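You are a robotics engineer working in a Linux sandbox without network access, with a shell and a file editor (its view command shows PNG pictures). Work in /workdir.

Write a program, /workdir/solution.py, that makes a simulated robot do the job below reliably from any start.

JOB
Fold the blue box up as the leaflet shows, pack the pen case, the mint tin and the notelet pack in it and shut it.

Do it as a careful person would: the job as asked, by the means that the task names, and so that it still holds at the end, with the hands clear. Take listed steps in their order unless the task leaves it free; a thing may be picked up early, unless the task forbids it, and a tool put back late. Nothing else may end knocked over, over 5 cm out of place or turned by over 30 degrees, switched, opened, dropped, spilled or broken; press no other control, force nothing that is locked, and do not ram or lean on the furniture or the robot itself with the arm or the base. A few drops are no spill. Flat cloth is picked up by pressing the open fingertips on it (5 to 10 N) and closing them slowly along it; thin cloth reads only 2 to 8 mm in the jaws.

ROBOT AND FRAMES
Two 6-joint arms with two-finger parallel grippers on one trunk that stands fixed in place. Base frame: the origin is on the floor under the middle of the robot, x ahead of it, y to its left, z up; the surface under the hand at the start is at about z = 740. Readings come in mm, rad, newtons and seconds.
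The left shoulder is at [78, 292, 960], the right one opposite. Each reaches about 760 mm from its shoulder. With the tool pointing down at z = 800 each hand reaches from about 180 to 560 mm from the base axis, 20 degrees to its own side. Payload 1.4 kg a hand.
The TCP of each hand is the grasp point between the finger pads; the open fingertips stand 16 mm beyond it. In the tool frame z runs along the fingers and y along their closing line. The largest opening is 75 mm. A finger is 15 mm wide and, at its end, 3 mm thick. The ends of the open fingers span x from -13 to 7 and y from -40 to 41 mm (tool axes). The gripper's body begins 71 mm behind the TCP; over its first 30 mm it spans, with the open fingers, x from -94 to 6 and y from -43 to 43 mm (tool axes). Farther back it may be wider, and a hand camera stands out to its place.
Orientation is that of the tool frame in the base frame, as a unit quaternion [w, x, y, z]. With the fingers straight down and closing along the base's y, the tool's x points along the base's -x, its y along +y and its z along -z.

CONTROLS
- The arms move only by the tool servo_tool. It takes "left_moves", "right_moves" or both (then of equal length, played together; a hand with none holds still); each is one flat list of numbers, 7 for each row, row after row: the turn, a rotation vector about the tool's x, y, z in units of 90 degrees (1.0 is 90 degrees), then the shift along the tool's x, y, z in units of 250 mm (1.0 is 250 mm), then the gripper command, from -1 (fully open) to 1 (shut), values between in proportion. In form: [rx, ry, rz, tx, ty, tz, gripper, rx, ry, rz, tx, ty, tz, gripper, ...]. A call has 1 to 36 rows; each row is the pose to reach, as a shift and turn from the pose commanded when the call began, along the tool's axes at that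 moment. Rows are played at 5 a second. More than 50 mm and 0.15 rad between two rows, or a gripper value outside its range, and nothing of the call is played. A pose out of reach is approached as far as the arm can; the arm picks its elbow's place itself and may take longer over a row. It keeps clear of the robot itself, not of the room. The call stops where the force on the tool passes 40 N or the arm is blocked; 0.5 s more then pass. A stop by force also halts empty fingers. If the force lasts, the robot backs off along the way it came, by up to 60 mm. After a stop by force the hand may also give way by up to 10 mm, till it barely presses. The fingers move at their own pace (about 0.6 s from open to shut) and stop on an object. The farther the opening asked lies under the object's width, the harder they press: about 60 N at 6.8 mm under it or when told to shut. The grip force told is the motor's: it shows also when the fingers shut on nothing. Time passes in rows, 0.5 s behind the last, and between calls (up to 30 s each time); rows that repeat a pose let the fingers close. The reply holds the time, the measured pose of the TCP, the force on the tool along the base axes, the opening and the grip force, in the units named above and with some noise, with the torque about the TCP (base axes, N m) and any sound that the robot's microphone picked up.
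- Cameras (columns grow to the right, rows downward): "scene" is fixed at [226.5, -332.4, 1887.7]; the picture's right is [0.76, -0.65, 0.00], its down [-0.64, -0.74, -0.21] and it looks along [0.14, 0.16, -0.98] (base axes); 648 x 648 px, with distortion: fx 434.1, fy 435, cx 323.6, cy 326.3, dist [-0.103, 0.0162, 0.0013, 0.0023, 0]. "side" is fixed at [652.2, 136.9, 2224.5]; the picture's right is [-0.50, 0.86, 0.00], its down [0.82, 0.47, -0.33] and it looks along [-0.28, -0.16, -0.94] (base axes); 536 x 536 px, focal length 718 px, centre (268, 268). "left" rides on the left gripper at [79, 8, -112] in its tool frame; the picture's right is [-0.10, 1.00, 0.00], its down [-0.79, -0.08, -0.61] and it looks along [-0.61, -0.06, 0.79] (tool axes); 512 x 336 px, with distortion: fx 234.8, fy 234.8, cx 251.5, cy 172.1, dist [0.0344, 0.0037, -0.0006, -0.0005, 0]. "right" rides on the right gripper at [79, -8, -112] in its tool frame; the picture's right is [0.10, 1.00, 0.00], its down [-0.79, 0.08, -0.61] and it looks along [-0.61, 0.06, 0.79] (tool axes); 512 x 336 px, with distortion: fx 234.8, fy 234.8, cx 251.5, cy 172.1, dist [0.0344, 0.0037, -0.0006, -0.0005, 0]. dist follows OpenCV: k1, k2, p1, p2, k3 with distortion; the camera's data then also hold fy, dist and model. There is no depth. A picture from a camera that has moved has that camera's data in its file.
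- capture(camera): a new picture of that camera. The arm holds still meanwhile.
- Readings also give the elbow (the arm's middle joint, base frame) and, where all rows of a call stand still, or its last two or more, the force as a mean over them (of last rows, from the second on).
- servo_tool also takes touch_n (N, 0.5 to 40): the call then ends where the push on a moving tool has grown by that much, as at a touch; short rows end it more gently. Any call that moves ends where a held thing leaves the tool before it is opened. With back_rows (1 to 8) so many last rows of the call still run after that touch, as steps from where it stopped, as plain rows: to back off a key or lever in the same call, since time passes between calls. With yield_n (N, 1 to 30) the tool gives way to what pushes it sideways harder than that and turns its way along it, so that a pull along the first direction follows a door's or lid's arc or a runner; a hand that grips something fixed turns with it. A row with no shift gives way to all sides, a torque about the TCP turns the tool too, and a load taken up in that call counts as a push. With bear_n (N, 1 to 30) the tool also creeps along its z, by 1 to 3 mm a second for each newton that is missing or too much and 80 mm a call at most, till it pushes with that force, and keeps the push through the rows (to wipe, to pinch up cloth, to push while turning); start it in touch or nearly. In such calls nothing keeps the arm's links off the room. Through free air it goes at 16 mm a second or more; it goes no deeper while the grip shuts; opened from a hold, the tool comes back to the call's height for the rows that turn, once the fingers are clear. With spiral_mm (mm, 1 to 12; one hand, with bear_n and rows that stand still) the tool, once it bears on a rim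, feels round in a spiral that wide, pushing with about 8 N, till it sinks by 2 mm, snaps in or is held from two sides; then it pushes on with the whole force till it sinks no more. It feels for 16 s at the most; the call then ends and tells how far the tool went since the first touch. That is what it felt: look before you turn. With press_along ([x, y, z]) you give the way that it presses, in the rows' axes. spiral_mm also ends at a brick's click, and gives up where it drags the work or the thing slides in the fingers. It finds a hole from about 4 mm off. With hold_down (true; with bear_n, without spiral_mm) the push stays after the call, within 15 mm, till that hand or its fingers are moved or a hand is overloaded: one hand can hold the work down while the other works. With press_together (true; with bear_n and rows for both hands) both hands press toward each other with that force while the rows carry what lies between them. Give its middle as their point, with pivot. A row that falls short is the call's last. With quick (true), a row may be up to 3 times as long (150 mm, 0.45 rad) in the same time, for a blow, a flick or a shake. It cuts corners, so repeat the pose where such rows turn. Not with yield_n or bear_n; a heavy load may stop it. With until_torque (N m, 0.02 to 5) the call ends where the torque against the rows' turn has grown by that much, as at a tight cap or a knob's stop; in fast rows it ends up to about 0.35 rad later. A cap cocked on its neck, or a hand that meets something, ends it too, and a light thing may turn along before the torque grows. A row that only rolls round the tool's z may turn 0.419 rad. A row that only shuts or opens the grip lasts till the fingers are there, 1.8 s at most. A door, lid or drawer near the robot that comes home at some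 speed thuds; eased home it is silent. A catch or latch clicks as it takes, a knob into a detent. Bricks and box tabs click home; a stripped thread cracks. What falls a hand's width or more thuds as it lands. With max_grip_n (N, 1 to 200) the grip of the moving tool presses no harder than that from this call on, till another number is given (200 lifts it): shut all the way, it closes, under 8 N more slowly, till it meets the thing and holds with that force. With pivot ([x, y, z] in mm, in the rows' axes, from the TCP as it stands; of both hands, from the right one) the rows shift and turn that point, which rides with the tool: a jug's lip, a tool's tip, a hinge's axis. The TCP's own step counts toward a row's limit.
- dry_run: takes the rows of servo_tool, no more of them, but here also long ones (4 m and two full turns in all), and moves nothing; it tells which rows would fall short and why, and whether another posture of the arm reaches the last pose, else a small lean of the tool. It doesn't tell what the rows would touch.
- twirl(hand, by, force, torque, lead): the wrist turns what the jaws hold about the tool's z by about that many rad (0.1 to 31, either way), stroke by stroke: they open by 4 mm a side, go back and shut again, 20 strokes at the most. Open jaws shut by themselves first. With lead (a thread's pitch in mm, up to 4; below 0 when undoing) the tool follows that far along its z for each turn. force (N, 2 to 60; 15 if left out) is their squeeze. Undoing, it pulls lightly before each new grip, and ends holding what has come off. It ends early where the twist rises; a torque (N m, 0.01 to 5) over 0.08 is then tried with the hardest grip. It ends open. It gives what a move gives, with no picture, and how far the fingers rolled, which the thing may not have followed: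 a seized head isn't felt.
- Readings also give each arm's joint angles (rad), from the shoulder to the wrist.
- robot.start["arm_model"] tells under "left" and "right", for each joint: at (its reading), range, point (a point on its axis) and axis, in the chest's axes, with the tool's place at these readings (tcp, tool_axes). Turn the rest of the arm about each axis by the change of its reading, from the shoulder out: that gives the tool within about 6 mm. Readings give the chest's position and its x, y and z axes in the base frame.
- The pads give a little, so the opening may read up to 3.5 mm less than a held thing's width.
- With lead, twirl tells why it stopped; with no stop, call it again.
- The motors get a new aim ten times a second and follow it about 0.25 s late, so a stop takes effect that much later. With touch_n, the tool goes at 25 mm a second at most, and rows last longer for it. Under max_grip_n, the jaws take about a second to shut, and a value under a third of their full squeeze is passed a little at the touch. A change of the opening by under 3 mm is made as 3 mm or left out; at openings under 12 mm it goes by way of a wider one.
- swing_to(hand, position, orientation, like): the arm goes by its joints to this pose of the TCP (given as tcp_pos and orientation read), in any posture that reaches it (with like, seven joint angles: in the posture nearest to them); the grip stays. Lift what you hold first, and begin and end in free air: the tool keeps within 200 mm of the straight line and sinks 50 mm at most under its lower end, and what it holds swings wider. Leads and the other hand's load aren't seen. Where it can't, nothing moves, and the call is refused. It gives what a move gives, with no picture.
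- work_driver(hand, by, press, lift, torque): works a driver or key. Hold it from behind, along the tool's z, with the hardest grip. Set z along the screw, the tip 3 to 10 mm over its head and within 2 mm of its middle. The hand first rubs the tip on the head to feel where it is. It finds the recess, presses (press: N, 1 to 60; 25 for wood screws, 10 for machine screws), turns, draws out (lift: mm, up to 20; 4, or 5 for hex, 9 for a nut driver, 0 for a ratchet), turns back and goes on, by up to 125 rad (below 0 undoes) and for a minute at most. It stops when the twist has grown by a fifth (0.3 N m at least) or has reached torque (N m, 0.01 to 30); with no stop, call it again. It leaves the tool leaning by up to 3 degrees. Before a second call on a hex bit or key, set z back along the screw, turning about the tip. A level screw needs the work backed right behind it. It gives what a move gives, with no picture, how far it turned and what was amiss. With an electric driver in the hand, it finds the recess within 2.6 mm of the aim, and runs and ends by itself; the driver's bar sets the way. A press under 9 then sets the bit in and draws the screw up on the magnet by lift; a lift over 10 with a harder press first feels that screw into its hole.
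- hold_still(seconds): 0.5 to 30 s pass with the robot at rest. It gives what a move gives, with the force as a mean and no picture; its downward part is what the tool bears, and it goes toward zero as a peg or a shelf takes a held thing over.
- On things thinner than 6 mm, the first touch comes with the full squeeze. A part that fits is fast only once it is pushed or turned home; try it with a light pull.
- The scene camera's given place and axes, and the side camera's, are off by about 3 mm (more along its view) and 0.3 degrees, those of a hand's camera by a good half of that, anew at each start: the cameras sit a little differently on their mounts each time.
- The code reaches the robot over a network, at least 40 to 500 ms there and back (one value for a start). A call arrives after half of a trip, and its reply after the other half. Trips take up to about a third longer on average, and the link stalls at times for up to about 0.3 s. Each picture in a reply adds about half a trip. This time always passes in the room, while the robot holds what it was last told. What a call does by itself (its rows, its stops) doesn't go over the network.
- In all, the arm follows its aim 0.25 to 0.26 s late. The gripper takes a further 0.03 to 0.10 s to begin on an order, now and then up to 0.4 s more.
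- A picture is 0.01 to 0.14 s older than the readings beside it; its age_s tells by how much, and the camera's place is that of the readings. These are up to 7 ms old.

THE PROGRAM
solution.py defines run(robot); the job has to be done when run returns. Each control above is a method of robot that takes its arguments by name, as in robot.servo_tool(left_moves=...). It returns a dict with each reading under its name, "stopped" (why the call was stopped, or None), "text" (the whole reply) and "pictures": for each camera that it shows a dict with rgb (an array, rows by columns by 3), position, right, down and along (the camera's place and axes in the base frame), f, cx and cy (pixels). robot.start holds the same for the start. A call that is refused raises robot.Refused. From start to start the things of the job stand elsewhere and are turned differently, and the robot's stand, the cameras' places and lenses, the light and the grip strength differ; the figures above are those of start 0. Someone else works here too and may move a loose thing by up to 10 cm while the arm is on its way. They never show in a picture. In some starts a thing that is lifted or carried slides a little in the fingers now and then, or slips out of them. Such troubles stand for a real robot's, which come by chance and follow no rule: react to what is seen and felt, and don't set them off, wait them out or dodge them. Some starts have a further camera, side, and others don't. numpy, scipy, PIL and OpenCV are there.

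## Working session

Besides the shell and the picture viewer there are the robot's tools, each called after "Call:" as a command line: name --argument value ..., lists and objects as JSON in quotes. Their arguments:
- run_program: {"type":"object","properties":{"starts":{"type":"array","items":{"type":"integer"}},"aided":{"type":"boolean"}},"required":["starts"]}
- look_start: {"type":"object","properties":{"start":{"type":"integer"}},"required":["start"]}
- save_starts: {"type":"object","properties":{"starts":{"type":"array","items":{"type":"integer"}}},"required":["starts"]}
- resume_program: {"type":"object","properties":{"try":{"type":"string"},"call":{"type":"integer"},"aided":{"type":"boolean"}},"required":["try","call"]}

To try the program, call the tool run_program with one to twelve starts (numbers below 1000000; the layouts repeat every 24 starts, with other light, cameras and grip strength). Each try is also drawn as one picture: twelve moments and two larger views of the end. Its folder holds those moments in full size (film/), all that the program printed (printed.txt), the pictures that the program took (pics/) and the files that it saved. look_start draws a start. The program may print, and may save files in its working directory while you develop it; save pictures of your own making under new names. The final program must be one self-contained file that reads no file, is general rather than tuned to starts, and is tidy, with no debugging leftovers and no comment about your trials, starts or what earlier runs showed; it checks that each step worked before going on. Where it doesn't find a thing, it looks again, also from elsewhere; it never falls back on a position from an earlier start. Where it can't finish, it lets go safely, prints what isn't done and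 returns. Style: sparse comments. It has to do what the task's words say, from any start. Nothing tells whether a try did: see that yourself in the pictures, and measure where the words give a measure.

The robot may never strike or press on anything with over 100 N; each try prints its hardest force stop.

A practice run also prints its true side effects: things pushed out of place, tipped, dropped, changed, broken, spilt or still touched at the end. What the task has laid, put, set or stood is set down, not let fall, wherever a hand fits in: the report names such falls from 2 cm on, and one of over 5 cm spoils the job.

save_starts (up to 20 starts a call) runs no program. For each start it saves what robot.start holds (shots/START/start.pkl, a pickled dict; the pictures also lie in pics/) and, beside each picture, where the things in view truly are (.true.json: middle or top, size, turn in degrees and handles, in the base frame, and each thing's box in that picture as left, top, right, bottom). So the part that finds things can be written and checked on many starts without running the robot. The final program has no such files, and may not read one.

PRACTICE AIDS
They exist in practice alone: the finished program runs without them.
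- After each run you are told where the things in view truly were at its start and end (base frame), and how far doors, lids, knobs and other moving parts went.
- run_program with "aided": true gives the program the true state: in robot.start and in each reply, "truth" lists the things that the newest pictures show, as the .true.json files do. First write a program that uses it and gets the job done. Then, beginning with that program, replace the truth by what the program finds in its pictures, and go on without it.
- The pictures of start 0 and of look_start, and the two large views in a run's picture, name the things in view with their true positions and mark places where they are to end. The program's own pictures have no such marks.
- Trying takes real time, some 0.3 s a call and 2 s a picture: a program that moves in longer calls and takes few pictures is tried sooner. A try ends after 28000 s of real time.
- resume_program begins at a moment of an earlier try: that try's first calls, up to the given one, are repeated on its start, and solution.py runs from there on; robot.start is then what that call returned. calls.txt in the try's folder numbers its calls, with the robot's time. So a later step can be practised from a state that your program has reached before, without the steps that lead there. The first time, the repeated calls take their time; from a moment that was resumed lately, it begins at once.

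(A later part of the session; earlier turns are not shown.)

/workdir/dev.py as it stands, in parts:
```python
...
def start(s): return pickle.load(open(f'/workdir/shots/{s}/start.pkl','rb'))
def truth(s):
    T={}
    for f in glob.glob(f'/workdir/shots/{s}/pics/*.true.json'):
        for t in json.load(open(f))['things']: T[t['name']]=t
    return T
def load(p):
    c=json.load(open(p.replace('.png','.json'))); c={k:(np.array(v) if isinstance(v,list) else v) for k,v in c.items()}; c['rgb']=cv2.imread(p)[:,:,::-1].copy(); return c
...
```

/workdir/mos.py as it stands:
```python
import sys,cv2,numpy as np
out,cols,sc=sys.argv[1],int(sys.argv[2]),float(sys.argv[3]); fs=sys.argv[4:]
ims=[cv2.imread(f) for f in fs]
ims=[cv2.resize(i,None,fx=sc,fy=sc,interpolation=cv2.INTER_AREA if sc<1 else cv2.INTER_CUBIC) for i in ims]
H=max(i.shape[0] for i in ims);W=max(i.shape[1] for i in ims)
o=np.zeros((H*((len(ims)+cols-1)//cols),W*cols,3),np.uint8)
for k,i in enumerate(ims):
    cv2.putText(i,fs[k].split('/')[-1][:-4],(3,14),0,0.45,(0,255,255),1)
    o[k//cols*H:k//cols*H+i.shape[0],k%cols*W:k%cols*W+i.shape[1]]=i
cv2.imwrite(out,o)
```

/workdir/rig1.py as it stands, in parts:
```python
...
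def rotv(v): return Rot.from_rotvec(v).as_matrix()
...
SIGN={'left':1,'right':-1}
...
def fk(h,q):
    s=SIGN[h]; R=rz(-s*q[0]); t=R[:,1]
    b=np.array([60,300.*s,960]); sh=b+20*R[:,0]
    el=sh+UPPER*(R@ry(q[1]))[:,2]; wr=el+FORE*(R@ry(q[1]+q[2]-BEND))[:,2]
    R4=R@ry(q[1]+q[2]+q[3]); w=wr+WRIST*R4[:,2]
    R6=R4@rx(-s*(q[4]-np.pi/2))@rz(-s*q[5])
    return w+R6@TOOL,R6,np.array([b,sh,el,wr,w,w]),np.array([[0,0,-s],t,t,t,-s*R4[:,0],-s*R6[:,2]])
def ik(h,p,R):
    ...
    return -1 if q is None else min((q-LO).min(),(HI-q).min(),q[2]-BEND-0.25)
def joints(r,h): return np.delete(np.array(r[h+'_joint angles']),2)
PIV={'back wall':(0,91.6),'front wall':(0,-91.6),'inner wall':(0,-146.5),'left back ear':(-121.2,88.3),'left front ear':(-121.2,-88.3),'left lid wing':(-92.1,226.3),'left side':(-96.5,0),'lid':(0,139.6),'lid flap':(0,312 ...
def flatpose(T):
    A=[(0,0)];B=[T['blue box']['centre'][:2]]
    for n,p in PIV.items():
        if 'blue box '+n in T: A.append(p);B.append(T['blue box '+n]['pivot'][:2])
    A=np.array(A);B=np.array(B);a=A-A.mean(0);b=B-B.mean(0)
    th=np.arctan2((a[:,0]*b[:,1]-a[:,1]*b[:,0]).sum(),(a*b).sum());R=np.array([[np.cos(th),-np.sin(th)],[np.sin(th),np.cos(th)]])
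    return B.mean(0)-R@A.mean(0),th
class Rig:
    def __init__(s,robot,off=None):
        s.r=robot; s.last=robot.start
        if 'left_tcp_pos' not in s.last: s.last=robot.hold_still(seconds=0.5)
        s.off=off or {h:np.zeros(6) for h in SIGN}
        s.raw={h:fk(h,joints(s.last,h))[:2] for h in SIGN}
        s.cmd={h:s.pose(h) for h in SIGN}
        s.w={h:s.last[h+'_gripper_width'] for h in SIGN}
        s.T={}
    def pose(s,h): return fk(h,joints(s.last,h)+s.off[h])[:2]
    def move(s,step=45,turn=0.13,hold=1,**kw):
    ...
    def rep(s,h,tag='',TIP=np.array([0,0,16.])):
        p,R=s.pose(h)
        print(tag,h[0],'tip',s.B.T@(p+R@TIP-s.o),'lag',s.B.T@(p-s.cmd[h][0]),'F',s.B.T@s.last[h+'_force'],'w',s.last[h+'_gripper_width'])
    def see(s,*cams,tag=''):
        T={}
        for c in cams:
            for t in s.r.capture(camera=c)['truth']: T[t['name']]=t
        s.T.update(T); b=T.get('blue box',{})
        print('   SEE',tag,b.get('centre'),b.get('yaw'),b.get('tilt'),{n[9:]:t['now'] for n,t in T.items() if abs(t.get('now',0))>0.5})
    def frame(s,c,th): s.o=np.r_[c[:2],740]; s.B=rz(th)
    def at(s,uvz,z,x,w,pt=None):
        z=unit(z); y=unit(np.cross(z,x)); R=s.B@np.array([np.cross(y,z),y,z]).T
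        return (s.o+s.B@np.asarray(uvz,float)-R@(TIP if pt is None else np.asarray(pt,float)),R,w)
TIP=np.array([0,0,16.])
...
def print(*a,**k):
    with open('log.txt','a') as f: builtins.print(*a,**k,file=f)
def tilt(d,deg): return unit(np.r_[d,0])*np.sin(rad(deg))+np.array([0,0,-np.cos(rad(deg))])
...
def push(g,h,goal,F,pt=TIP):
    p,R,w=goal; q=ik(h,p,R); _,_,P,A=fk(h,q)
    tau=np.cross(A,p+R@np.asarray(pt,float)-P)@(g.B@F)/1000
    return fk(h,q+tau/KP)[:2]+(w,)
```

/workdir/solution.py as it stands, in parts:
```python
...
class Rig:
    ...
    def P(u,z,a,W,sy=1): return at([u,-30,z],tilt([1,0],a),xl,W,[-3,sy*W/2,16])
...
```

View /workdir/v/a.png

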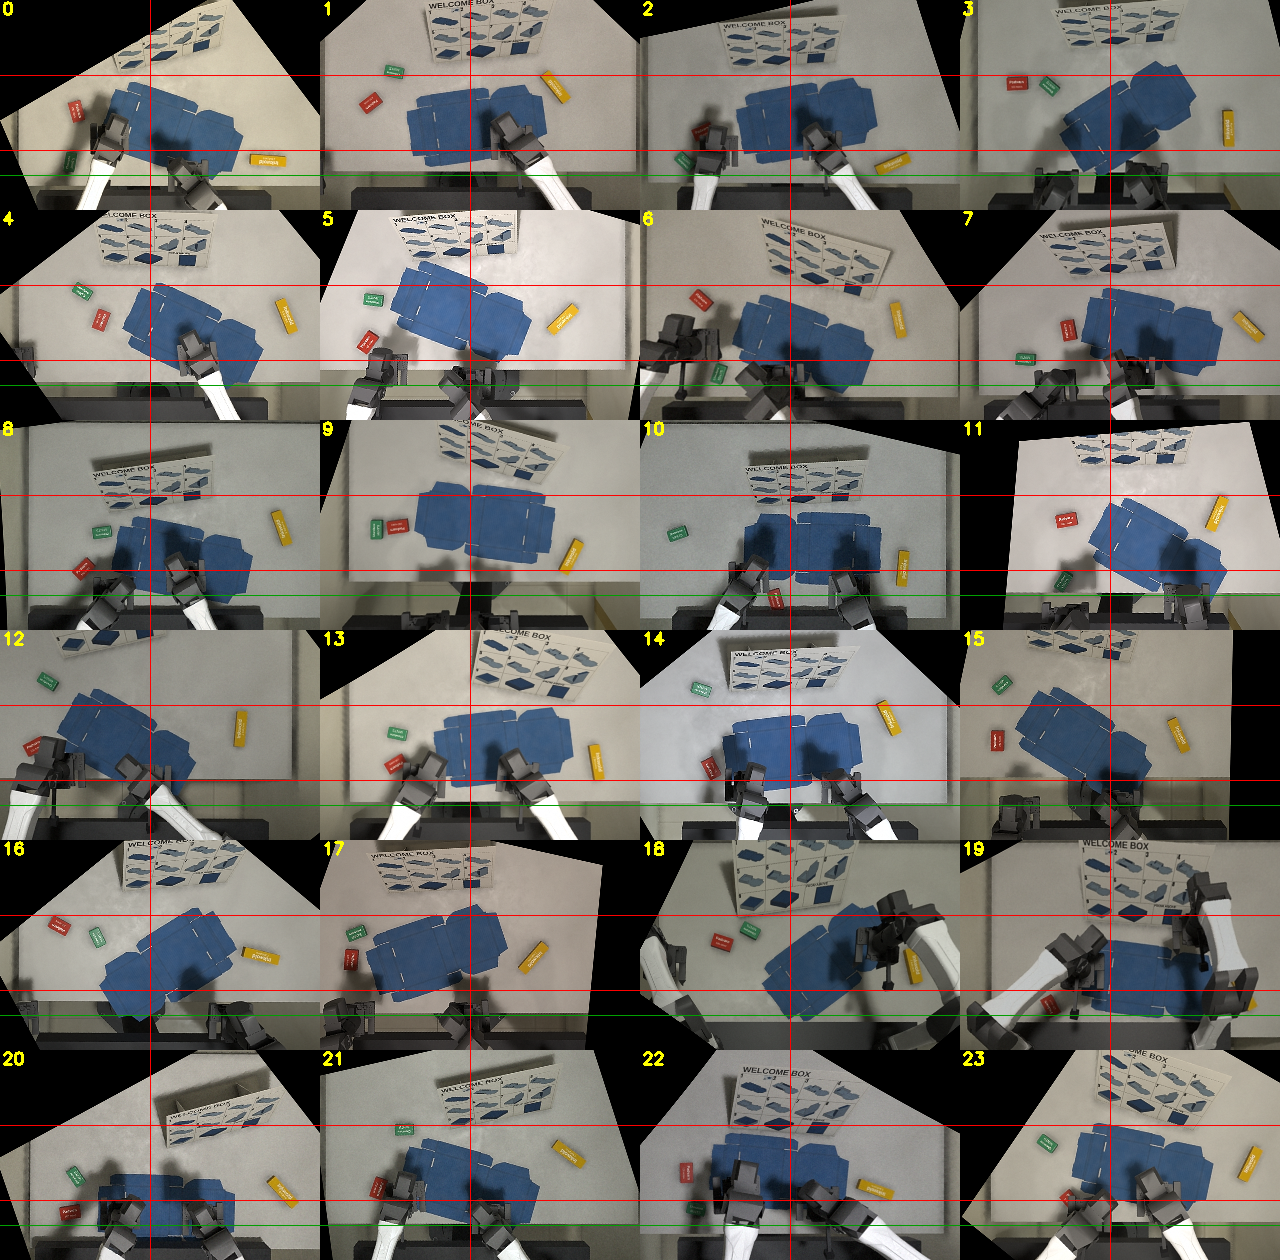

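```bash
cd /workdir; cat > e4.py <<'E'
OFF9={'left':rad([0.11,0.35,-0.15,0.54,1.48,1.72]),'right':rad([0.03,1.61,-2.16,2.61,0.68,-2.75])}
def run(robot):
    g=Rig(robot,OFF9); at=g.at; D=[0,0,-1]
    g.frame([0,0],0)
    # look at the left fingers with the right camera
    g.move(right=at([400,-110,150],tilt([0,1],20),[0,1,0],75),left=at([400,160,150],tilt([0,-1],20),[-1,0,0],40))
    for x in([-1,0,0],[-1,0,1],[0,0,1]):
        g.move(left=at([400,20,110],tilt([0,-1],70),x,40)); robot.capture(camera='right'); print('view',g.pose('left'),g.pose('right'))
    g.move(left=at([400,160,150],tilt([0,-1],20),[-1,0,0],0),right=at([350,-330,200],D,[-1,0,0],0))
    g.frame([262,100],0); prof={}
    for name,x,pt in(('outer',[0,1,0],[0,0,16]),('-x',[-1,0,0],[0,0,16])):
        g.move(left=at([-25,0,40],D,x,0)); g.move(left=at([-45,0,-50],D,x,0),step=10); P=[]
        u=-45
        for k in range(20):
            u+=4; g.move(left=at([u,0,-50],D,x,0),hold=0); p,R=g.pose('left'); t=p+R@TIP-g.o
            if u-t[0]>9: break
        for z in list(range(-50,-14,5))+list(np.arange(-14,12,1.5)):
            g.move(left=at([t[0]+9,0,z],D,x,0),hold=0); p,R=g.pose('left'); t=p+R@TIP-g.o; P.append(R.T@(g.o+[0,t[1],0]-p))
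            if t[0]>8: break
        print(name,np.array(P).T); g.move(left=at([-10,0,40],D,x,0))
    c,th=flatpose({t['name']:t for t in robot.start['truth']}); g.frame(c,th)
    H=lambda z:at([30,60,z],tilt([0.3,-1],25),[0,1,0],70)
    H=lambda z:at([30,60,z],tilt([1,0],15),[-1,0,0],70)
    g.move(left=H(40)); g.move(left=H(-1),step=10); g.move(left=push(g,'left',H(2),[0,0,-8]),step=6)
    W=[]
    for t in np.linspace(0,1,12):
        g.frame(c+(np.array([365,-70])-c)*t,th*(1-t)); W.append(push(g,'left',H(2),[0,0,-8]))
    g.move(left=W); g.rep('left'); g.T={}; g.see('scene'); g.move(left=H(30))
    g.T={}; g.see('scene'); g.frame(*flatpose(g.T))
    g.move(left=H(-1),step=10); g.move(left=push(g,'left',H(2),[0,0,-20]),step=6); g.rep('left')
    xr=[0,-1,0]
    g.move(right=at([-158,-70,40],D,xr,0)); g.move(right=at([-158,-70,-15],D,xr,0),step=10); g.see('right','scene')
E
cat rig1.py e4.py > solution.py
```

```text
(no output)
```

Call:
run_program --starts '[9]' --aided true

```text
start 9: the program crashed; ended at 9 s after 5 calls; force stops 0; side effects: none; picture: runs/009_start9/film.png
truly, at the start (base frame, mm): blue box middle [490.0, -140.0, 741.0], turned -8.0 degrees; pen case middle [364.0, -404.0, 750.0], turned -27.0 degrees; blue box inside top [491.0, -139.0, 743.0], turned -8.0 degrees; mint tin middle [471.0, 363.0, 750.0], turned 0.0 degrees; notelet pack middle [483.0, 280.0, 749.0], turned 98.0 degrees; blue box left side middle [371.0, -124.0, 741.0], turned to 0.0 degrees (shut 90.0, open 0.0); blue box left lid wing middle [412.0, 102.0, 741.0], turned to 0.0 degrees (shut 90.0, open 0.0); blue box left back ear middle [387.0, -10.0, 741.0], turned to 0.0 degrees (shut 90.0, open 0.0); blue box left front ear middle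 [355.0, -241.0, 741.0], turned to -0.0 degrees (shut 90.0, open 0.0); blue box front wall middle [475.0, -255.0, 741.0], turned to -0.0 degrees (shut 90.0, open 0.0); blue box back wall middle [506.0, -26.0, 741.0], turned to -0.0 degrees (shut 90.0, open 0.0); blue box lid middle [521.0, 84.0, 741.0], turned to 0.0 degrees (shut 90.0, open 0.0); blue box wall top middle [471.0, -282.0, 741.0], turned to -0.0 degrees (shut 90.0, open 0.0); blue box inner wall middle [467.0, -309.0, 741.0], turned to 0.0 degrees (shut 90.0, open 0.0); blue box lid flap middle [535.0, 189.0, 741.0], turned to 0.0 degrees (shut 90.0, open 0.0); blue box right side middle [610.0, -157.0, 741.0], turned to 0.0 degrees (shut 90.0, open 0.0)
truly, at the end (base frame, mm): blue box middle [490.0, -140.0, 741.0], turned -8.0 degrees; pen case middle [364.0, -404.0, 750.0], turned -27.0 degrees; blue box inside top [491.0, -139.0, 743.0], turned -8.0 degrees; mint tin middle [471.0, 363.0, 750.0], turned 0.0 degrees; notelet pack middle [483.0, 280.0, 749.0], turned 98.0 degrees; blue box left back ear middle [387.0, -10.0, 741.0], turned to 0.0 degrees (shut 90.0, open 0.0); blue box left lid wing middle [412.0, 102.0, 741.0], turned to 0.0 degrees (shut 90.0, open 0.0); blue box left side middle [371.0, -124.0, 741.0], turned to 0.0 degrees (shut 90.0, open 0.0); blue box back wall middle [506.0, -26.0, 741.0], turned to -0.0 degrees (shut 90.0, open 0.0); blue box lid middle [521.0, 84.0, 741.0], turned to 0.0 degrees (shut 90.0, open 0.0); blue box left front ear middle [355.0, -241.0, 741.0], turned to -0.0 degrees (shut 90.0, open 0.0); blue box front wall middle [475.0, -255.0, 741.0], turned to -0.0 degrees (shut 90.0, open 0.0); blue box lid flap middle [535.0, 189.0, 741.0], turned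 to 0.0 degrees (shut 90.0, open 0.0); blue box wall top middle [471.0, -282.0, 741.0], turned to -0.0 degrees (shut 90.0, open 0.0); blue box inner wall middle [467.0, -309.0, 741.0], turned to 0.0 degrees (shut 90.0, open 0.0); blue box right lid wing middle [631.0, 72.0, 741.0], turned to 0.0 degrees (shut 90.0, open 0.0)
truly, parts that move: blue box left side turns from 90 (shut) to 0 (open) degrees: 0 at the start, 0 to 0 on the way, 0 at the end; blue box left lid wing turns from 90 (shut) to 0 (open) degrees: 0 at the start, 0 to 0 on the way, 0 at the end; blue box left back ear turns from 90 (shut) to 0 (open) degrees: 0 at the start, 0 to 0 on the way, 0 at the end; blue box left front ear turns from 90 (shut) to 0 (open) degrees: -0 at the start, -0 to -0 on the way, -0 at the end; blue box front wall turns from 90 (shut) to 0 (open) degrees: -0 at the start, -0 to -0 on the way, -0 at the end; blue box back wall turns from 90 (shut) to 0 (open) degrees: -0 at the start, -0 to -0 on the way, -0 at the end; blue box lid turns from 90 (shut) to 0 (open) degrees: 0 at the start, 0 to 0 on the way, 0 at the end; blue box wall top turns from 90 (shut) to 0 (open) degrees: -0 at the start, -0 to -0 on the way, -0 at the end
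Traceback (most recent call last):
  File "solution.py", line 119, in run
    g.move(left=at([400,20,110],tilt([0,-1],70),x,40)); robot.capture(camera='right'); print('view',g.pose('left'),g.pose('right'))
    ~~~~~~^^^^^^^^^^^^^^^^^^^^^^^^^^^^^^^^^^^^^^^^^^^^
  File "solution.py", line 69, in move
    if margin(h,p,R)<0: raise RuntimeError(f'reach {h} {p} {ik(h,p,R)}')
                        ^^^^^^^^^^^^^^^^^^^^^^^^^^^^^^^^^^^^^^^^^^^^^^^^
RuntimeError: reach left [400.   35.  855.5] [ 0.3  0.7  2.2 -0.4  0.4  2.1]
```

```bash
cd /workdir; d=$(ls -d runs/* | tail -1); grep -v '^       \[' $d/log.txt | grep -v view; python3 mos.py v/a.png 2 1.4 $(ls $d/pics/*right.png | grep -v 000_)
```

```text
(no output)
```

View /workdir/v/a.png

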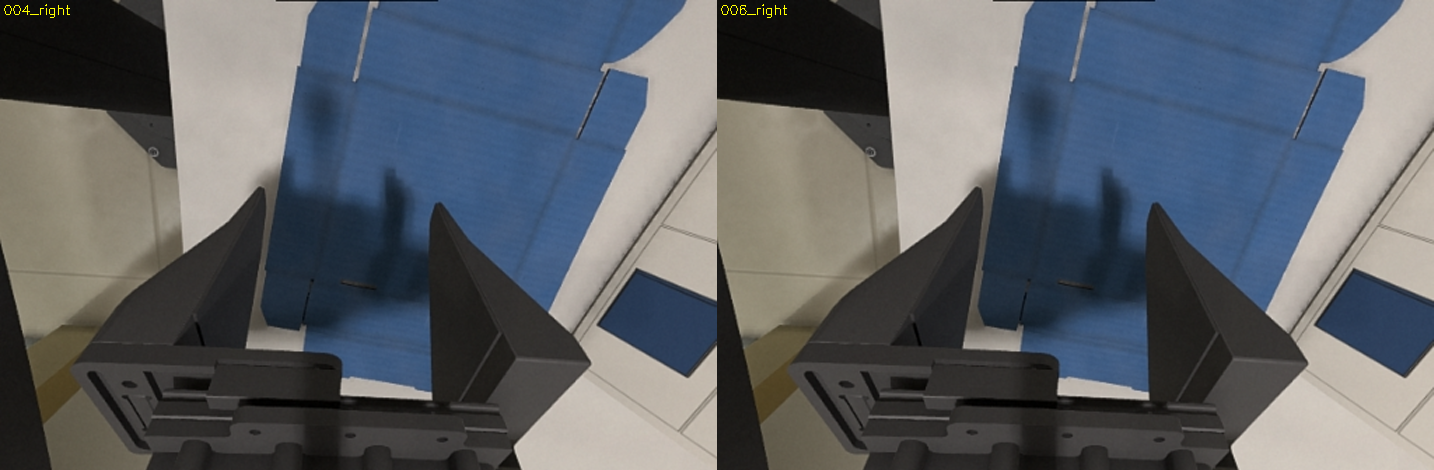

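```bash
cd /workdir; cat > mock.py <<'E'
import sys,runpy,os,numpy as np,dev,rig1
from rig1 import fk,ik,rotv,joints,SIGN
class M:
    Refused=RuntimeError
    def __init__(s,n):
        s.start=dev.start(n); s.start['truth']=list(dev.truth(n).values())
        s.p={h:fk(h,joints(s.start,h))[:2] for h in SIGN}; s.w={h:75 for h in SIGN}; s.n=0
    def rep(s):
        r=dict(s.start); r['text']=''; s.n+=1
        for h in SIGN: r[h+'_joint angles']=np.insert(ik(h,*s.p[h]),2,0); r[h+'_tcp_pos']=s.p[h][0]; r[h+'_gripper_width']=s.w[h]
        return r
    def servo_tool(s,**k):
        for h in SIGN:
            if h+'_moves' in k:
                m=np.reshape(k[h+'_moves'],(-1,7)); p,R=s.p[h]; r=m[-1]
                d=np.diff(np.r_[np.zeros((1,7)),m],axis=0); assert np.linalg.norm(d[:,3:6],axis=1).max()<0.2 and len(m)<=36
                s.p[h]=(p+R@r[3:6]*250,R@rotv(r[:3]*np.pi/2)); s.w[h]=(1-r[6])*37.5
        return s.rep()
    def capture(s,camera): return s.start
    def hold_still(s,seconds): return s.rep()
m=M(int(sys.argv[1])); src=os.path.abspath('solution.py'); os.makedirs('/tmp/mock',exist_ok=True); os.chdir('/tmp/mock')
if os.path.exists('log.txt'): os.remove('log.txt')
runpy.run_path(src)['run'](m); print('mock ok',m.n)
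E
python3 - <<'E'
s=open('e4.py').read()
a=s.index("    g.move(right=at([400,-110");b=s.index("    g.move(left=at([400,160,150],tilt([0,-1],20),[-1,0,0],0)")
s=s[:a]+'''    g.move(right=at([400,-110,150],tilt([0,1],25),[0,1,0],75),left=at([400,160,150],tilt([0,-1],20),[-1,0,0],40))
    for x in([-1,0,0.3],[-1,0,-1],[0,0,-1]):
        g.move(left=at([400,-75,85],tilt([0,-1],80),x,40)); robot.capture(camera='right'); print('view',g.pose('left'),g.pose('right'))
'''+s[b:]
open('e4.py','w').write(s)
E
cat rig1.py e4.py > solution.py; python3 mock.py 9 2>&1 | tail -7
```

```text
  File "/workdir/solution.py", line 135, in run
    g.move(left=H(40)); g.move(left=H(-1),step=10); g.move(left=push(g,'left',H(2),[0,0,-8]),step=6)
    ~~~~~~^^^^^^^^^^^^
  File "/workdir/solution.py", line 69, in move
    if margin(h,p,R)<0: raise RuntimeError(f'reach {h} {p} {ik(h,p,R)}')
                        ^^^^^^^^^^^^^^^^^^^^^^^^^^^^^^^^^^^^^^^^^^^^^^^^
RuntimeError: reach left [490.1 -61.4 795.5] None
```

```bash
cd /workdir; sed -i 's/H=lambda z:at(\[30,60,z\],tilt(\[1,0\],15),\[-1,0,0\],70)/H=lambda z:at([10,80,z],tilt([1,0],30),[-1,0,0],70)/; s/at(\[400,-110,150\]/at([400,-110,210]/; s/at(\[400,-75,85\]/at([400,-95,135]/' e4.py; cat rig1.py e4.py > solution.py; python3 mock.py 9 2>&1 | tail -7
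```

```text
mock ok 62
```

Call:
run_program --starts '[9]' --aided true

```text
start 9: the program ran to its end; ended at 113 s after 90 calls; force stops 0; side effects: welcome is still touched; welcome back is still touched; picture: runs/010_start9/film.png
truly, at the start (base frame, mm): blue box middle [490.0, -140.0, 741.0], turned -8.0 degrees; pen case middle [364.0, -404.0, 750.0], turned -27.0 degrees; blue box inside top [491.0, -139.0, 743.0], turned -8.0 degrees; mint tin middle [471.0, 363.0, 750.0], turned 0.0 degrees; notelet pack middle [483.0, 280.0, 749.0], turned 98.0 degrees; blue box left side middle [371.0, -124.0, 741.0], turned to 0.0 degrees (shut 90.0, open 0.0); blue box left lid wing middle [412.0, 102.0, 741.0], turned to 0.0 degrees (shut 90.0, open 0.0); blue box left back ear middle [387.0, -10.0, 741.0], turned to 0.0 degrees (shut 90.0, open 0.0); blue box left front ear middle [355.0, -241.0, 741.0], turned to -0.0 degrees (shut 90.0, open 0.0); blue box front wall middle [475.0, -255.0, 741.0], turned to -0.0 degrees (shut 90.0, open 0.0); blue box back wall middle [506.0, -26.0, 741.0], turned to -0.0 degrees (shut 90.0, open 0.0); blue box lid middle [521.0, 84.0, 741.0], turned to 0.0 degrees (shut 90.0, open 0.0); blue box wall top middle [471.0, -282.0, 741.0], turned to -0.0 degrees (shut 90.0, open 0.0); blue box inner wall middle [467.0, -309.0, 741.0], turned to 0.0 degrees (shut 90.0, open 0.0); blue box lid flap middle [535.0, 189.0, 741.0], turned to 0.0 degrees (shut 90.0, open 0.0); blue box right side middle [610.0, -157.0, 741.0], turned to 0.0 degrees (shut 90.0, open 0.0)
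truly, at the end (base frame, mm): blue box middle [407.0, -89.0, 741.0], turned -6.0 degrees; pen case middle [364.0, -404.0, 750.0], turned -27.0 degrees; blue box inside top [407.0, -87.0, 743.0], turned -6.0 degrees; mint tin middle [472.0, 365.0, 750.0], turned -1.0 degrees; notelet pack middle [476.0, 301.0, 749.0], turned 85.0 degrees; blue box back wall middle [419.0, 26.0, 741.0], turned to 0.0 degrees (shut 90.0, open 0.0); blue box left front ear middle [276.0, -194.0, 742.0], turned to 0.0 degrees (shut 90.0, open 0.0); blue box left side middle [287.0, -77.0, 742.0], turned to 0.1 degrees (shut 90.0, open 0.0); blue box left back ear middle [299.0, 38.0, 742.0], turned to 0.1 degrees (shut 90.0, open 0.0); blue box right back ear middle [538.0, 14.0, 742.0], turned to 0.1 degrees (shut 90.0, open 0.0); blue box lid middle [429.0, 136.0, 741.0], turned to -0.0 degrees (shut 90.0, open 0.0); blue box right side middle [527.0, -101.0, 742.0], turned to 0.0 degrees (shut 90.0, open 0.0); blue box front wall middle [396.0, -204.0, 742.0], turned to 0.1 degrees (shut 90.0, open 0.0); blue box wall top middle [393.0, -231.0, 742.0], turned to 0.0 degrees (shut 90.0, open 0.0); blue box left lid wing middle [320.0, 150.0, 742.0], turned to 0.1 degrees (shut 90.0, open 0.0); blue box inner wall middle [391.0, -258.0, 742.0], turned to 0.0 degrees (shut 90.0, open 0.0)
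truly, parts that move: blue box left side turns from 90 (shut) to 0 (open) degrees: 0 at the start, 0 to 0.1 on the way, 0.1 at the end; blue box left lid wing turns from 90 (shut) to 0 (open) degrees: 0 at the start, 0 to 0.1 on the way, 0.1 at the end; blue box left back ear turns from 90 (shut) to 0 (open) degrees: 0 at the start, 0 to 0.1 on the way, 0.1 at the end; blue box left front ear turns from 90 (shut) to 0 (open) degrees: -0 at the start, -0 to -0 on the way, 0 at the end; blue box front wall turns from 90 (shut) to 0 (open) degrees: -0 at the start, -0 to 0.1 on the way, 0.1 at the end; blue box back wall turns from 90 (shut) to 0 (open) degrees: -0 at the start, -0 to -0 on the way, 0 at the end; blue box lid turns from 90 (shut) to 0 (open) degrees: 0 at the start, 0 to 0 on the way, -0 at the end; blue box wall top turns from 90 (shut) to 0 (open) degrees: -0 at the start, -0 to -0 on the way, 0 at the end
```

```bash
cd /workdir; d=$(ls -d runs/* | tail -1); grep -v '^       \[' $d/log.txt | grep -v view; python3 mos.py v/a.png 2 1.2 $(ls $d/pics/*right.png | grep -v 000_); tail -1 $d/calls.txt
```

```text
outer [[ -0.1  -0.1  -0.2   0.1   0.    0.1   0.    0.1   0.1   0.1   0.1   0.1   0.1   0.1   0.1   0.1   0.    0.    0.   -0.    0.   -0.    0.    0.    0.1]
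 [ 19.6  19.   16.5  15.4  13.2  11.3   8.9   8.1   8.    7.6   7.5   7.2   7.3   6.3   6.3   6.4   5.4   5.3   5.3   4.6   4.6   3.2  -0.8  -6.1 -11.4]
 [-33.5 -32.6 -26.5 -22.3 -17.  -12.7  -6.5  -1.5  -1.3   0.3   1.6   3.    3.9   6.1   7.5   8.9  10.9  11.8  13.7  15.7  16.6  18.7  20.7  23.1  25.5]]
!! ["left hand out of reach, approached as far as the arm can: row 6 (row 6: the arm would meet the robot's body; short by 9.0 mm and 0.0 rad)"]
!! ["left hand out of reach, approached as far as the arm can: row 1 (row 1: the arm would meet the robot's body; short by 24.0 mm and 0.0 rad)"]
!! ["left hand out of reach, approached as far as the arm can: row 1 (row 1: the arm would meet the robot's body; short by 24.0 mm and 0.0 rad)"]
!! ["left hand out of reach, approached as far as the arm can: row 1 (row 1: the arm would meet the robot's body; short by 27.0 mm and 0.0 rad)"]
!! ["left hand out of reach, approached as far as the arm can: row 1 (row 1: the arm would meet the robot's body; short by 24.0 mm and 0.0 rad)"]
!! ["left hand out of reach, approached as far as the arm can: row 1 (row 1: the arm would meet the robot's body; short by 24.0 mm and 0.0 rad)"]
!! ["left hand out of reach, approached as far as the arm can: row 1 (row 1: the arm would meet the robot's body; short by 25.0 mm and 0.0 rad)"]
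!! ["left hand out of reach, approached as far as the arm can: row 1 (row 1: the arm would meet the robot's body; short by 43.0 mm and 0.0 rad)"]
!! ["left hand out of reach, approached as far as the arm can: row 1 (row 1: the arm would meet the robot's body; short by 37.0 mm and 0.0 rad)"]
!! ["left hand out of reach, approached as far as the arm can: row 1 (row 1: the arm would meet the robot's body; short by 33.0 mm and 0.0 rad)"]
!! ["left hand out of reach, approached as far as the arm can: row 1 (row 1: the arm would meet the robot's body; short by 31.0 mm and 0.0 rad)"]
!! ["left hand out of reach, approached as far as the arm can: row 1 (row 1: the arm would meet the robot's body; short by 25.0 mm and 0.0 rad)"]
!! ["left hand out of reach, approached as far as the arm can: row 1 (row 1: the arm would meet the robot's body; short by 20.0 mm and 0.0 rad)"]
!! ["left hand out of reach, approached as far as the arm can: row 1 (row 1: the arm would meet the robot's body; short by 17.0 mm and 0.0 rad)"]
!! ["left hand out of reach, approached as far as the arm can: row 1 (row 1: the arm would meet the robot's body; short by 16.0 mm and 0.0 rad)"]
!! ["left hand out of reach, approached as far as the arm can: row 1 (row 1: the arm would meet the robot's body; short by 14.0 mm and 0.0 rad)"]
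!! ["left hand out of reach, approached as far as the arm can: row 1 (row 1: the arm would meet the robot's body; short by 13.0 mm and 0.0 rad)"]
!! ["left hand out of reach, approached as far as the arm can: row 1 (row 1: the arm would meet the robot's body; short by 12.0 mm and 0.0 rad)"]
!! ["left hand out of reach, approached as far as the arm can: row 1 (row 1: the arm would meet the robot's body; short by 12.0 mm and 0.0 rad)"]
!! ["left hand out of reach, approached as far as the arm can: row 1 (row 1: the arm would meet the robot's body; short by 12.0 mm and 0.0 rad)"]
!! ["left hand out of reach, approached as far as the arm can: row 1 (row 1: the arm would meet the robot's body; short by 8.0 mm and 0.0 rad)"]
!! ["left hand out of reach, approached as far as the arm can: row 1 (row 1: the arm would meet the robot's body; short by 10.0 mm and 0.0 rad)"]
-x [[-35.  -35.  -35.  -35.  -35.  -35.  -35.  -35.  -35.  -35.  -35.  -35.  -35.  -35.  -34.9 -34.9 -28.1 -20.  -11.6 -10.9  -7.3  -2.8   3.5   9.9]
 [  0.1   0.1   0.1   0.1   0.1   0.1   0.1   0.1   0.1   0.1   0.1   0.1   0.1   0.1  -0.   -0.    0.   -0.   -0.    0.    0.   -0.    0.    0.1]
 [ 14.1  14.1  14.1  14.1  14.1  14.1  14.1  14.1  14.1  14.1  14.1  14.1  14.1  14.1  13.6  13.6  12.2  14.   15.1  15.7  17.3  19.3  22.2  24.2]]
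 l tip [26.3 70.8  6.8] lag [ 38.3 -26.7  28.1] F [2.  0.8 7. ] w 70.2
   SEE  [406.0, -89.0, 741.0] -5.0 0 {}
   SEE  [402.0, -87.0, 742.0] -5.0 0 {}
 l tip [ 2.9 80.7  2.1] lag [ 63.6 -44.1  65. ] F [-3.9  1.4 22.1] w 70.6
   SEE  [407.0, -89.0, 741.0] -6.0 0 {}
90 112.8 s capture
```

View /workdir/v/a.png

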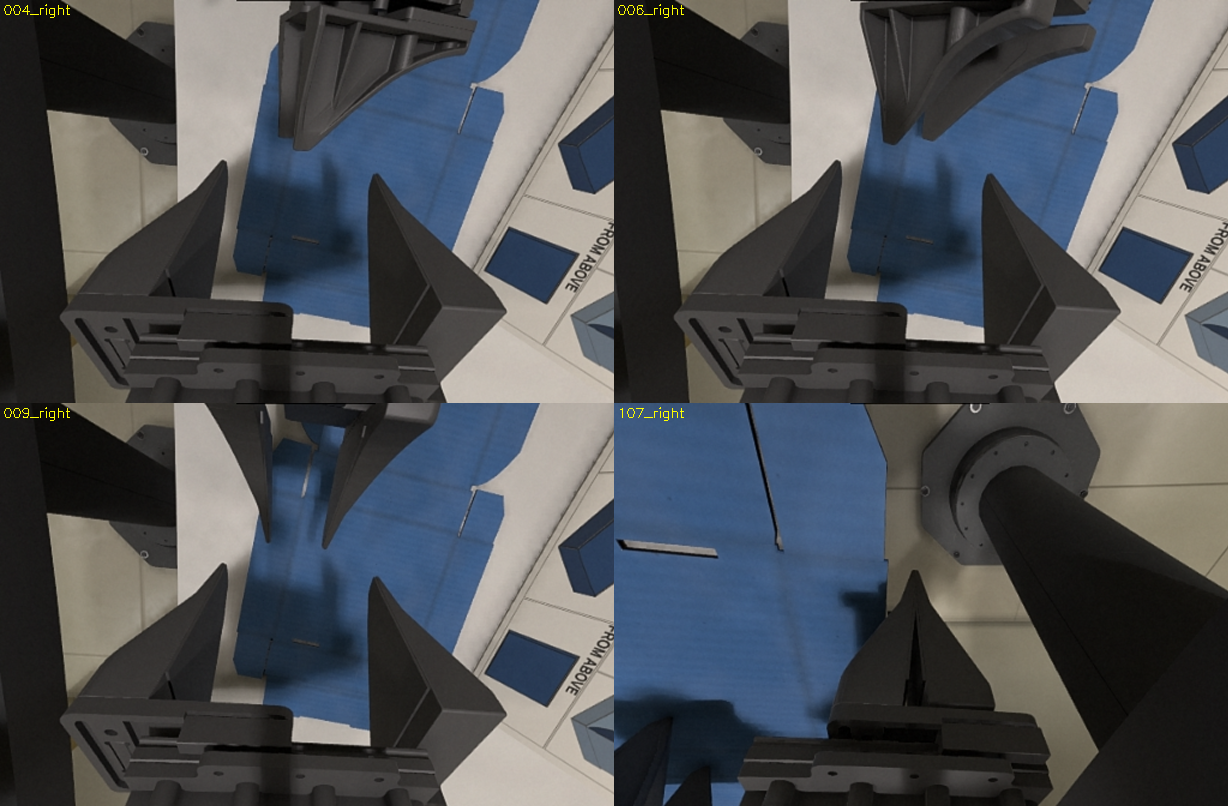

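```bash
cd /workdir; cat > e5.py <<'E'
OFF9={'left':rad([0.11,0.35,-0.15,0.54,1.48,1.72]),'right':rad([0.03,1.61,-2.16,2.61,0.68,-2.75])}
def run(robot):
    g=Rig(robot,OFF9); at=g.at; D=[0,0,-1]
    e=pickle.load(open('/workdir/runs/010_start9/q.pkl','rb'))[-1]
    if not hasattr(type(robot),'rep'):
      for h in SIGN: g.raw[h]=fk(h,e[h][1])[:2]; g.cmd[h]=fk(h,e[h][1]+OFF9[h])[:2]
    g.frame([407,-89],rad(-5.6)); xr=[0,-1,0]
    H=lambda z,u=10:at([u,80,z],tilt([1,0],30),[-1,0,0],70)
    g.move(right=at([-158,-70,50],D,xr,0))
    g.move(left=push(g,'left',H(2),[0,0,-10]),step=10)
    for u in(0,-10,-20): g.move(left=push(g,'left',H(2,u),[0,0,-10]),step=10); g.rep('left',u); g.see('left')
    g.move(left=push(g,'left',H(2,-8),[0,0,-20]),step=10)
    g.T={}; g.see('scene','right'); g.frame(*flatpose(g.T)); print(g.o)
    z=tilt([1,0],25)
    g.move(right=at([-153,-70,30],z,xr,0));g.move(right=at([-153,-70,-15],z,xr,0),step=10)
    for u,zz in((-137,-12),(-135,0),(-132,10),(-125,20),(-145,20),(-112,25),(-140,25),(-100,25),(-130,25),(-88,25),(-125,25),(-75,22),(-125,25)):
        g.move(right=at([u,-70,zz],z,xr,0),step=6,hold=2); g.rep('right',(u,zz)); g.see('right')
    robot.hold_still(seconds=25); g.see('right','scene')
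E
cat rig1.py e5.py > solution.py; python3 mock.py 9 2>&1 | tail -7
```

```text
mock ok 22
```

Call:
resume_program --try "010_start9" --call 90 --aided true

```text
start 9: the program ran to its end; ended at 186 s after 42 calls; force stops 0; side effects: welcome is still touched; welcome back is still touched; picture: runs/011_start9/film.png
truly, at the start (base frame, mm): blue box middle [490.0, -140.0, 741.0], turned -8.0 degrees; pen case middle [364.0, -404.0, 750.0], turned -27.0 degrees; blue box inside top [491.0, -139.0, 743.0], turned -8.0 degrees; mint tin middle [471.0, 363.0, 750.0], turned 0.0 degrees; notelet pack middle [483.0, 280.0, 749.0], turned 98.0 degrees; blue box left side middle [371.0, -124.0, 741.0], turned to 0.0 degrees (shut 90.0, open 0.0); blue box left lid wing middle [412.0, 102.0, 741.0], turned to 0.0 degrees (shut 90.0, open 0.0); blue box left back ear middle [387.0, -10.0, 741.0], turned to 0.0 degrees (shut 90.0, open 0.0); blue box left front ear middle [355.0, -241.0, 741.0], turned to -0.0 degrees (shut 90.0, open 0.0); blue box front wall middle [475.0, -255.0, 741.0], turned to -0.0 degrees (shut 90.0, open 0.0); blue box back wall middle [506.0, -26.0, 741.0], turned to -0.0 degrees (shut 90.0, open 0.0); blue box lid middle [521.0, 84.0, 741.0], turned to 0.0 degrees (shut 90.0, open 0.0); blue box wall top middle [471.0, -282.0, 741.0], turned to -0.0 degrees (shut 90.0, open 0.0); blue box inner wall middle [467.0, -309.0, 741.0], turned to 0.0 degrees (shut 90.0, open 0.0); blue box lid flap middle [535.0, 189.0, 741.0], turned to 0.0 degrees (shut 90.0, open 0.0); blue box right side middle [610.0, -157.0, 741.0], turned to 0.0 degrees (shut 90.0, open 0.0)
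truly, at the end (base frame, mm): blue box middle [409.0, -90.0, 741.0], turned -5.0 degrees; pen case middle [364.0, -404.0, 750.0], turned -27.0 degrees; blue box inside top [410.0, -89.0, 743.0], turned -5.0 degrees; mint tin middle [472.0, 365.0, 750.0], turned -1.0 degrees; notelet pack middle [476.0, 301.0, 749.0], turned 85.0 degrees; blue box back wall middle [419.0, 25.0, 741.0], turned to 0.0 degrees (shut 90.0, open 0.0); blue box left front ear middle [280.0, -197.0, 742.0], turned to 0.0 degrees (shut 90.0, open 0.0); blue box left side middle [289.0, -80.0, 742.0], turned to 0.4 degrees (shut 90.0, open 0.0); blue box left back ear middle [299.0, 35.0, 742.0], turned to 0.1 degrees (shut 90.0, open 0.0); blue box right back ear middle [539.0, 15.0, 742.0], turned to 0.8 degrees (shut 90.0, open 0.0); blue box front wall middle [400.0, -206.0, 742.0], turned to 0.1 degrees (shut 90.0, open 0.0); blue box lid middle [428.0, 135.0, 742.0], turned to 0.0 degrees (shut 90.0, open 0.0); blue box wall top middle [398.0, -233.0, 742.0], turned to -0.0 degrees (shut 90.0, open 0.0); blue box right side middle [530.0, -100.0, 742.0], turned to 0.1 degrees (shut 90.0, open 0.0); blue box inner wall middle [395.0, -260.0, 742.0], turned to -0.0 degrees (shut 90.0, open 0.0); blue box left lid wing middle [318.0, 148.0, 742.0], turned to 0.1 degrees (shut 90.0, open 0.0)
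truly, parts that move: blue box left side turns from 90 (shut) to 0 (open) degrees: 0 at the start, 0 to 11.5 on the way, 0.4 at the end; blue box left lid wing turns from 90 (shut) to 0 (open) degrees: 0 at the start, 0 to 0.1 on the way, 0.1 at the end; blue box left back ear turns from 90 (shut) to 0 (open) degrees: 0 at the start, 0 to 0.1 on the way, 0.1 at the end; blue box left front ear turns from 90 (shut) to 0 (open) degrees: -0 at the start, -0 to -0 on the way, 0 at the end; blue box front wall turns from 90 (shut) to 0 (open) degrees: -0 at the start, -0 to 0.1 on the way, 0.1 at the end; blue box back wall turns from 90 (shut) to 0 (open) degrees: -0 at the start, -0 to 0.9 on the way, 0 at the end; blue box lid turns from 90 (shut) to 0 (open) degrees: 0 at the start, 0 to 0 on the way, 0 at the end; blue box wall top turns from 90 (shut) to 0 (open) degrees: -0 at the start, -0 to -0 on the way, -0 at the end
```

```bash
cd /workdir; d=$(ls -d runs/* | tail -1); cut -c1-170 $d/log.txt; python3 mos.py v/a.png 5 0.5 $(ls $d/pics/*right.png | grep -v 000_); tail -1 $d/calls.txt; echo $d
```

```text
0 l tip [-0.2 80.5  4.7] lag [ 33.9 -20.9  38. ] F [-1.  -0.5 12.8] w 70.2
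   SEE  [407.0, -89.0, 741.0] -6.0 0 {}
-10 l tip [-2.1 79.   4.9] lag [ 40.9 -22.4  36.8] F [ 1.8 -0.8 10.7] w 70.2
   SEE  [407.0, -89.0, 741.0] -6.0 0 {}
-20 l tip [-3.1 79.   5.5] lag [ 48.9 -22.5  36. ] F [ 3.5 -2.3  8.5] w 70.2
   SEE  [407.0, -89.0, 741.0] -6.0 0 {}
   SEE  [407.0, -89.0, 741.0] -6.0 0 {}
[407.2 -88.9 740. ]
!! ["right hand out of reach, approached as far as the arm can: row 4 (row 4: the arm would meet the robot's body; short by 5.0 mm and 0.0 rad)"]
(-137, -12) r tip [-147.1  -74.3  -13.6] lag [-9.6 -4.1 -1.4] F [-6.4 -1.5  5.5] w 0.0
   SEE  [408.0, -89.0, 741.0] -5.0 0 {}
(-135, 0) r tip [-146.7  -74.9   -8.9] lag [-11.1  -4.7  -8.6] F [-2.   0.8 -4.5] w 0.0
   SEE  [408.0, -89.0, 741.0] -5.0 0 {'left side': 4.5}
(-132, 10) r tip [-146.3  -74.7   -0.6] lag [-13.4  -4.6 -10.2] F [-2.4  0.4 -4.4] w 0.0
   SEE  [408.0, -89.0, 742.0] -5.0 0 {'left side': 9.8}
(-125, 20) r tip [-144.1  -78.1    6.4] lag [-17.9  -7.8 -13.1] F [-3.2  0.4 -5.1] w 0.0
   SEE  [409.0, -90.0, 743.0] -5.0 1 {'back wall': 0.9, 'left side': 11.5, 'right back ear': 0.9}
(-145, 20) r tip [-145.9  -72.4   17.8] lag [-0.8 -2.2 -2.2] F [ 0.7  0.6 -0.7] w 0.0
   SEE  [409.0, -90.0, 741.0] -5.0 0 {'right back ear': 0.8}
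(-112, 25) r tip [-112.2  -72.3   23.7] lag [-0.3 -2.2 -1.3] F [-0.1  2.6 -1.6] w 0.0
   SEE  [409.0, -90.0, 741.0] -5.0 0 {'right back ear': 0.8}
(-140, 25) r tip [-138.9  -69.7   23. ] lag [ 1.1  0.3 -2.1] F [ 0.9 -0.1 -1. ] w 0.0
   SEE  [409.0, -90.0, 741.0] -5.0 0 {'right back ear': 0.8}
(-100, 25) r tip [-101.6  -72.4   22.9] lag [-1.6 -2.2 -2.1] F [-0.9 -1.3  1.3] w 0.0
   SEE  [409.0, -90.0, 741.0] -5.0 0 {'right back ear': 0.8}
(-130, 25) r tip [-128.8  -68.9   22.4] lag [ 1.2  1.2 -2.6] F [ 0.7  0.8 -1.5] w 0.0
   SEE  [409.0, -90.0, 741.0] -5.0 0 {'right back ear': 0.8}
(-88, 25) r tip [-90.2 -70.8  23.6] lag [-2.2 -0.7 -1.4] F [-1.  -1.   0.9] w 0.0
   SEE  [409.0, -90.0, 741.0] -5.0 0 {'right back ear': 0.8}
(-125, 25) r tip [-124.4  -69.2   21.5] lag [ 0.6  0.9 -3.5] F [ 2.5  0.2 -2. ] w 0.0
   SEE  [409.0, -90.0, 741.0] -5.0 0 {'right back ear': 0.8}
(-75, 22) r tip [-75.7 -71.3  21.2] lag [-0.7 -1.2 -0.8] F [-1.2 -1.2  0.8] w 0.0
   SEE  [409.0, -90.0, 741.0] -5.0 0 {'right back ear': 0.8}
(-125, 25) r tip [-124.6  -70.    21.6] lag [ 0.4  0.  -3.4] F [-0.1  1.  -1.1] w 0.0
   SEE  [409.0, -90.0, 741.0] -5.0 0 {'right back ear': 0.8}
   SEE  [409.0, -90.0, 741.0] -5.0 0 {'right back ear': 0.8}
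132 185.8 s capture
runs/011_start9
```

View /workdir/v/a.png

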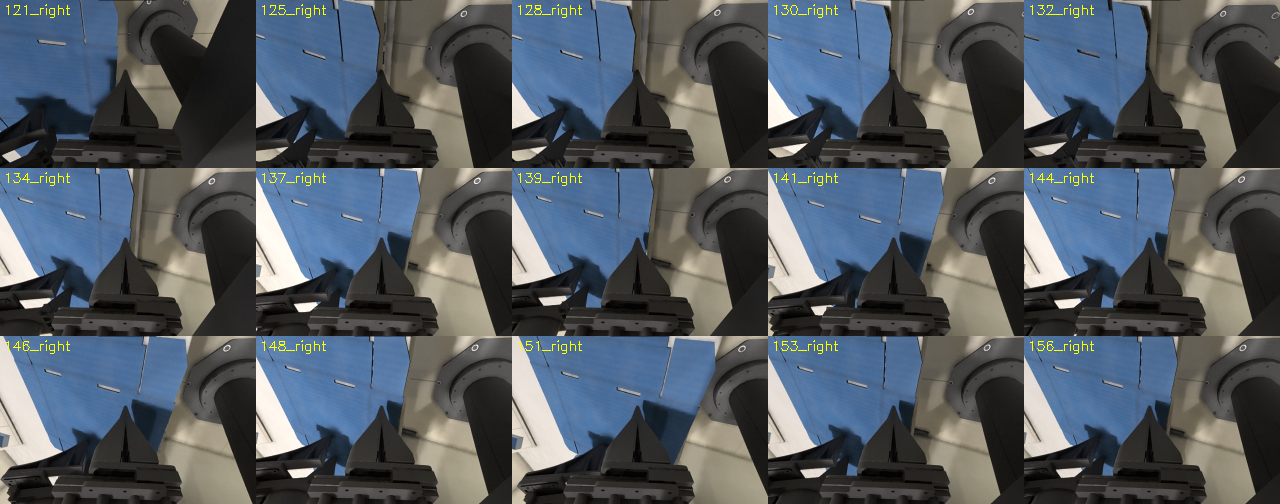

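```bash
cd /workdir; python3 - <<'E'
s=open('e5.py').read()
a=s.index("    g.move(left=push(g,'left',H(2),[0,0,-10]),step=10)")
s=s[:a]+'''    g.move(left=H(2),step=15); g.move(left=H(30))
    z=tilt([1,0.8],38)
    g.move(right=at([-156,-70,30],z,xr,0))
    H=lambda z:at([-25,-10,z],tilt([0,-1],35),[0,1,0],70)
    g.move(left=H(30)); g.move(left=H(-2),step=10); g.move(left=push(g,'left',H(2),[0,0,-20]),step=10); g.rep('left')
    g.move(right=at([-156,-70,-13],z,xr,0),step=10)
    for u,zz in((-140,-11),(-135,0),(-130,12),(-122,24),(-115,30),(-140,12),(-105,34),(-135,18),(-90,34),(-130,22),(-75,32),(-120,25),(-60,28),(-115,25)):
        g.move(right=at([u,-70,zz],z,xr,0),step=6,hold=2); g.rep('right',(u,zz)); g.see('right')
    robot.hold_still(seconds=25); g.see('right','scene')
'''
open('e5.py','w').write(s)
E
cat rig1.py e5.py > solution.py; python3 mock.py 9 2>&1 | tail -7
```

```text
mock ok 23
```

Call:
resume_program --try "010_start9" --call 90 --aided true

```text
start 9: the program ran to its end; ended at 191 s after 39 calls; force stops 0; side effects: welcome is still touched; picture: runs/012_start9/film.png
truly, at the start (base frame, mm): blue box middle [490.0, -140.0, 741.0], turned -8.0 degrees; pen case middle [364.0, -404.0, 750.0], turned -27.0 degrees; blue box inside top [491.0, -139.0, 743.0], turned -8.0 degrees; mint tin middle [471.0, 363.0, 750.0], turned 0.0 degrees; notelet pack middle [483.0, 280.0, 749.0], turned 98.0 degrees; blue box left side middle [371.0, -124.0, 741.0], turned to 0.0 degrees (shut 90.0, open 0.0); blue box left lid wing middle [412.0, 102.0, 741.0], turned to 0.0 degrees (shut 90.0, open 0.0); blue box left back ear middle [387.0, -10.0, 741.0], turned to 0.0 degrees (shut 90.0, open 0.0); blue box left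 front ear middle [355.0, -241.0, 741.0], turned to -0.0 degrees (shut 90.0, open 0.0); blue box front wall middle [475.0, -255.0, 741.0], turned to -0.0 degrees (shut 90.0, open 0.0); blue box back wall middle [506.0, -26.0, 741.0], turned to -0.0 degrees (shut 90.0, open 0.0); blue box lid middle [521.0, 84.0, 741.0], turned to 0.0 degrees (shut 90.0, open 0.0); blue box wall top middle [471.0, -282.0, 741.0], turned to -0.0 degrees (shut 90.0, open 0.0); blue box inner wall middle [467.0, -309.0, 741.0], turned to 0.0 degrees (shut 90.0, open 0.0); blue box lid flap middle [535.0, 189.0, 741.0], turned to 0.0 degrees (shut 90.0, open 0.0); blue box right side middle [610.0, -157.0, 741.0], turned to 0.0 degrees (shut 90.0, open 0.0)
truly, at the end (base frame, mm): blue box middle [408.0, -89.0, 741.0], turned -6.0 degrees; pen case middle [364.0, -404.0, 750.0], turned -27.0 degrees; blue box inside top [408.0, -88.0, 743.0], turned -6.0 degrees; mint tin middle [472.0, 365.0, 750.0], turned -1.0 degrees; notelet pack middle [476.0, 301.0, 749.0], turned 85.0 degrees; blue box left front ear middle [277.0, -195.0, 742.0], turned to 0.0 degrees (shut 90.0, open 0.0); blue box left side middle [288.0, -78.0, 742.0], turned to 0.1 degrees (shut 90.0, open 0.0); blue box back wall middle [419.0, 26.0, 741.0], turned to 0.1 degrees (shut 90.0, open 0.0); blue box front wall middle [397.0, -205.0, 742.0], turned to 0.1 degrees (shut 90.0, open 0.0); blue box wall top middle [394.0, -232.0, 742.0], turned to -0.0 degrees (shut 90.0, open 0.0); blue box right side middle [528.0, -101.0, 742.0], turned to 0.1 degrees (shut 90.0, open 0.0); blue box left back ear middle [299.0, 37.0, 742.0], turned to 0.1 degrees (shut 90.0, open 0.0); blue box inner wall middle [392.0, -259.0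, 742.0], turned to -0.0 degrees (shut 90.0, open 0.0); blue box right back ear middle [539.0, 14.0, 742.0], turned to 0.1 degrees (shut 90.0, open 0.0); blue box right front ear middle [517.0, -218.0, 742.0], turned to 0.0 degrees (shut 90.0, open 0.0); blue box lid middle [430.0, 136.0, 742.0], turned to -0.0 degrees (shut 90.0, open 0.0)
truly, parts that move: blue box left side turns from 90 (shut) to 0 (open) degrees: 0 at the start, 0 to 0.1 on the way, 0.1 at the end; blue box left lid wing turns from 90 (shut) to 0 (open) degrees: 0 at the start, 0 to 0.1 on the way, 0.1 at the end; blue box left back ear turns from 90 (shut) to 0 (open) degrees: 0 at the start, 0 to 0.1 on the way, 0.1 at the end; blue box left front ear turns from 90 (shut) to 0 (open) degrees: -0 at the start, -0 to -0 on the way, 0 at the end; blue box front wall turns from 90 (shut) to 0 (open) degrees: -0 at the start, -0 to 0.1 on the way, 0.1 at the end; blue box back wall turns from 90 (shut) to 0 (open) degrees: -0 at the start, -0 to 0.1 on the way, 0.1 at the end; blue box lid turns from 90 (shut) to 0 (open) degrees: 0 at the start, 0 to 0 on the way, -0 at the end; blue box wall top turns from 90 (shut) to 0 (open) degrees: -0 at the start, -0 to -0 on the way, -0 at the end
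```

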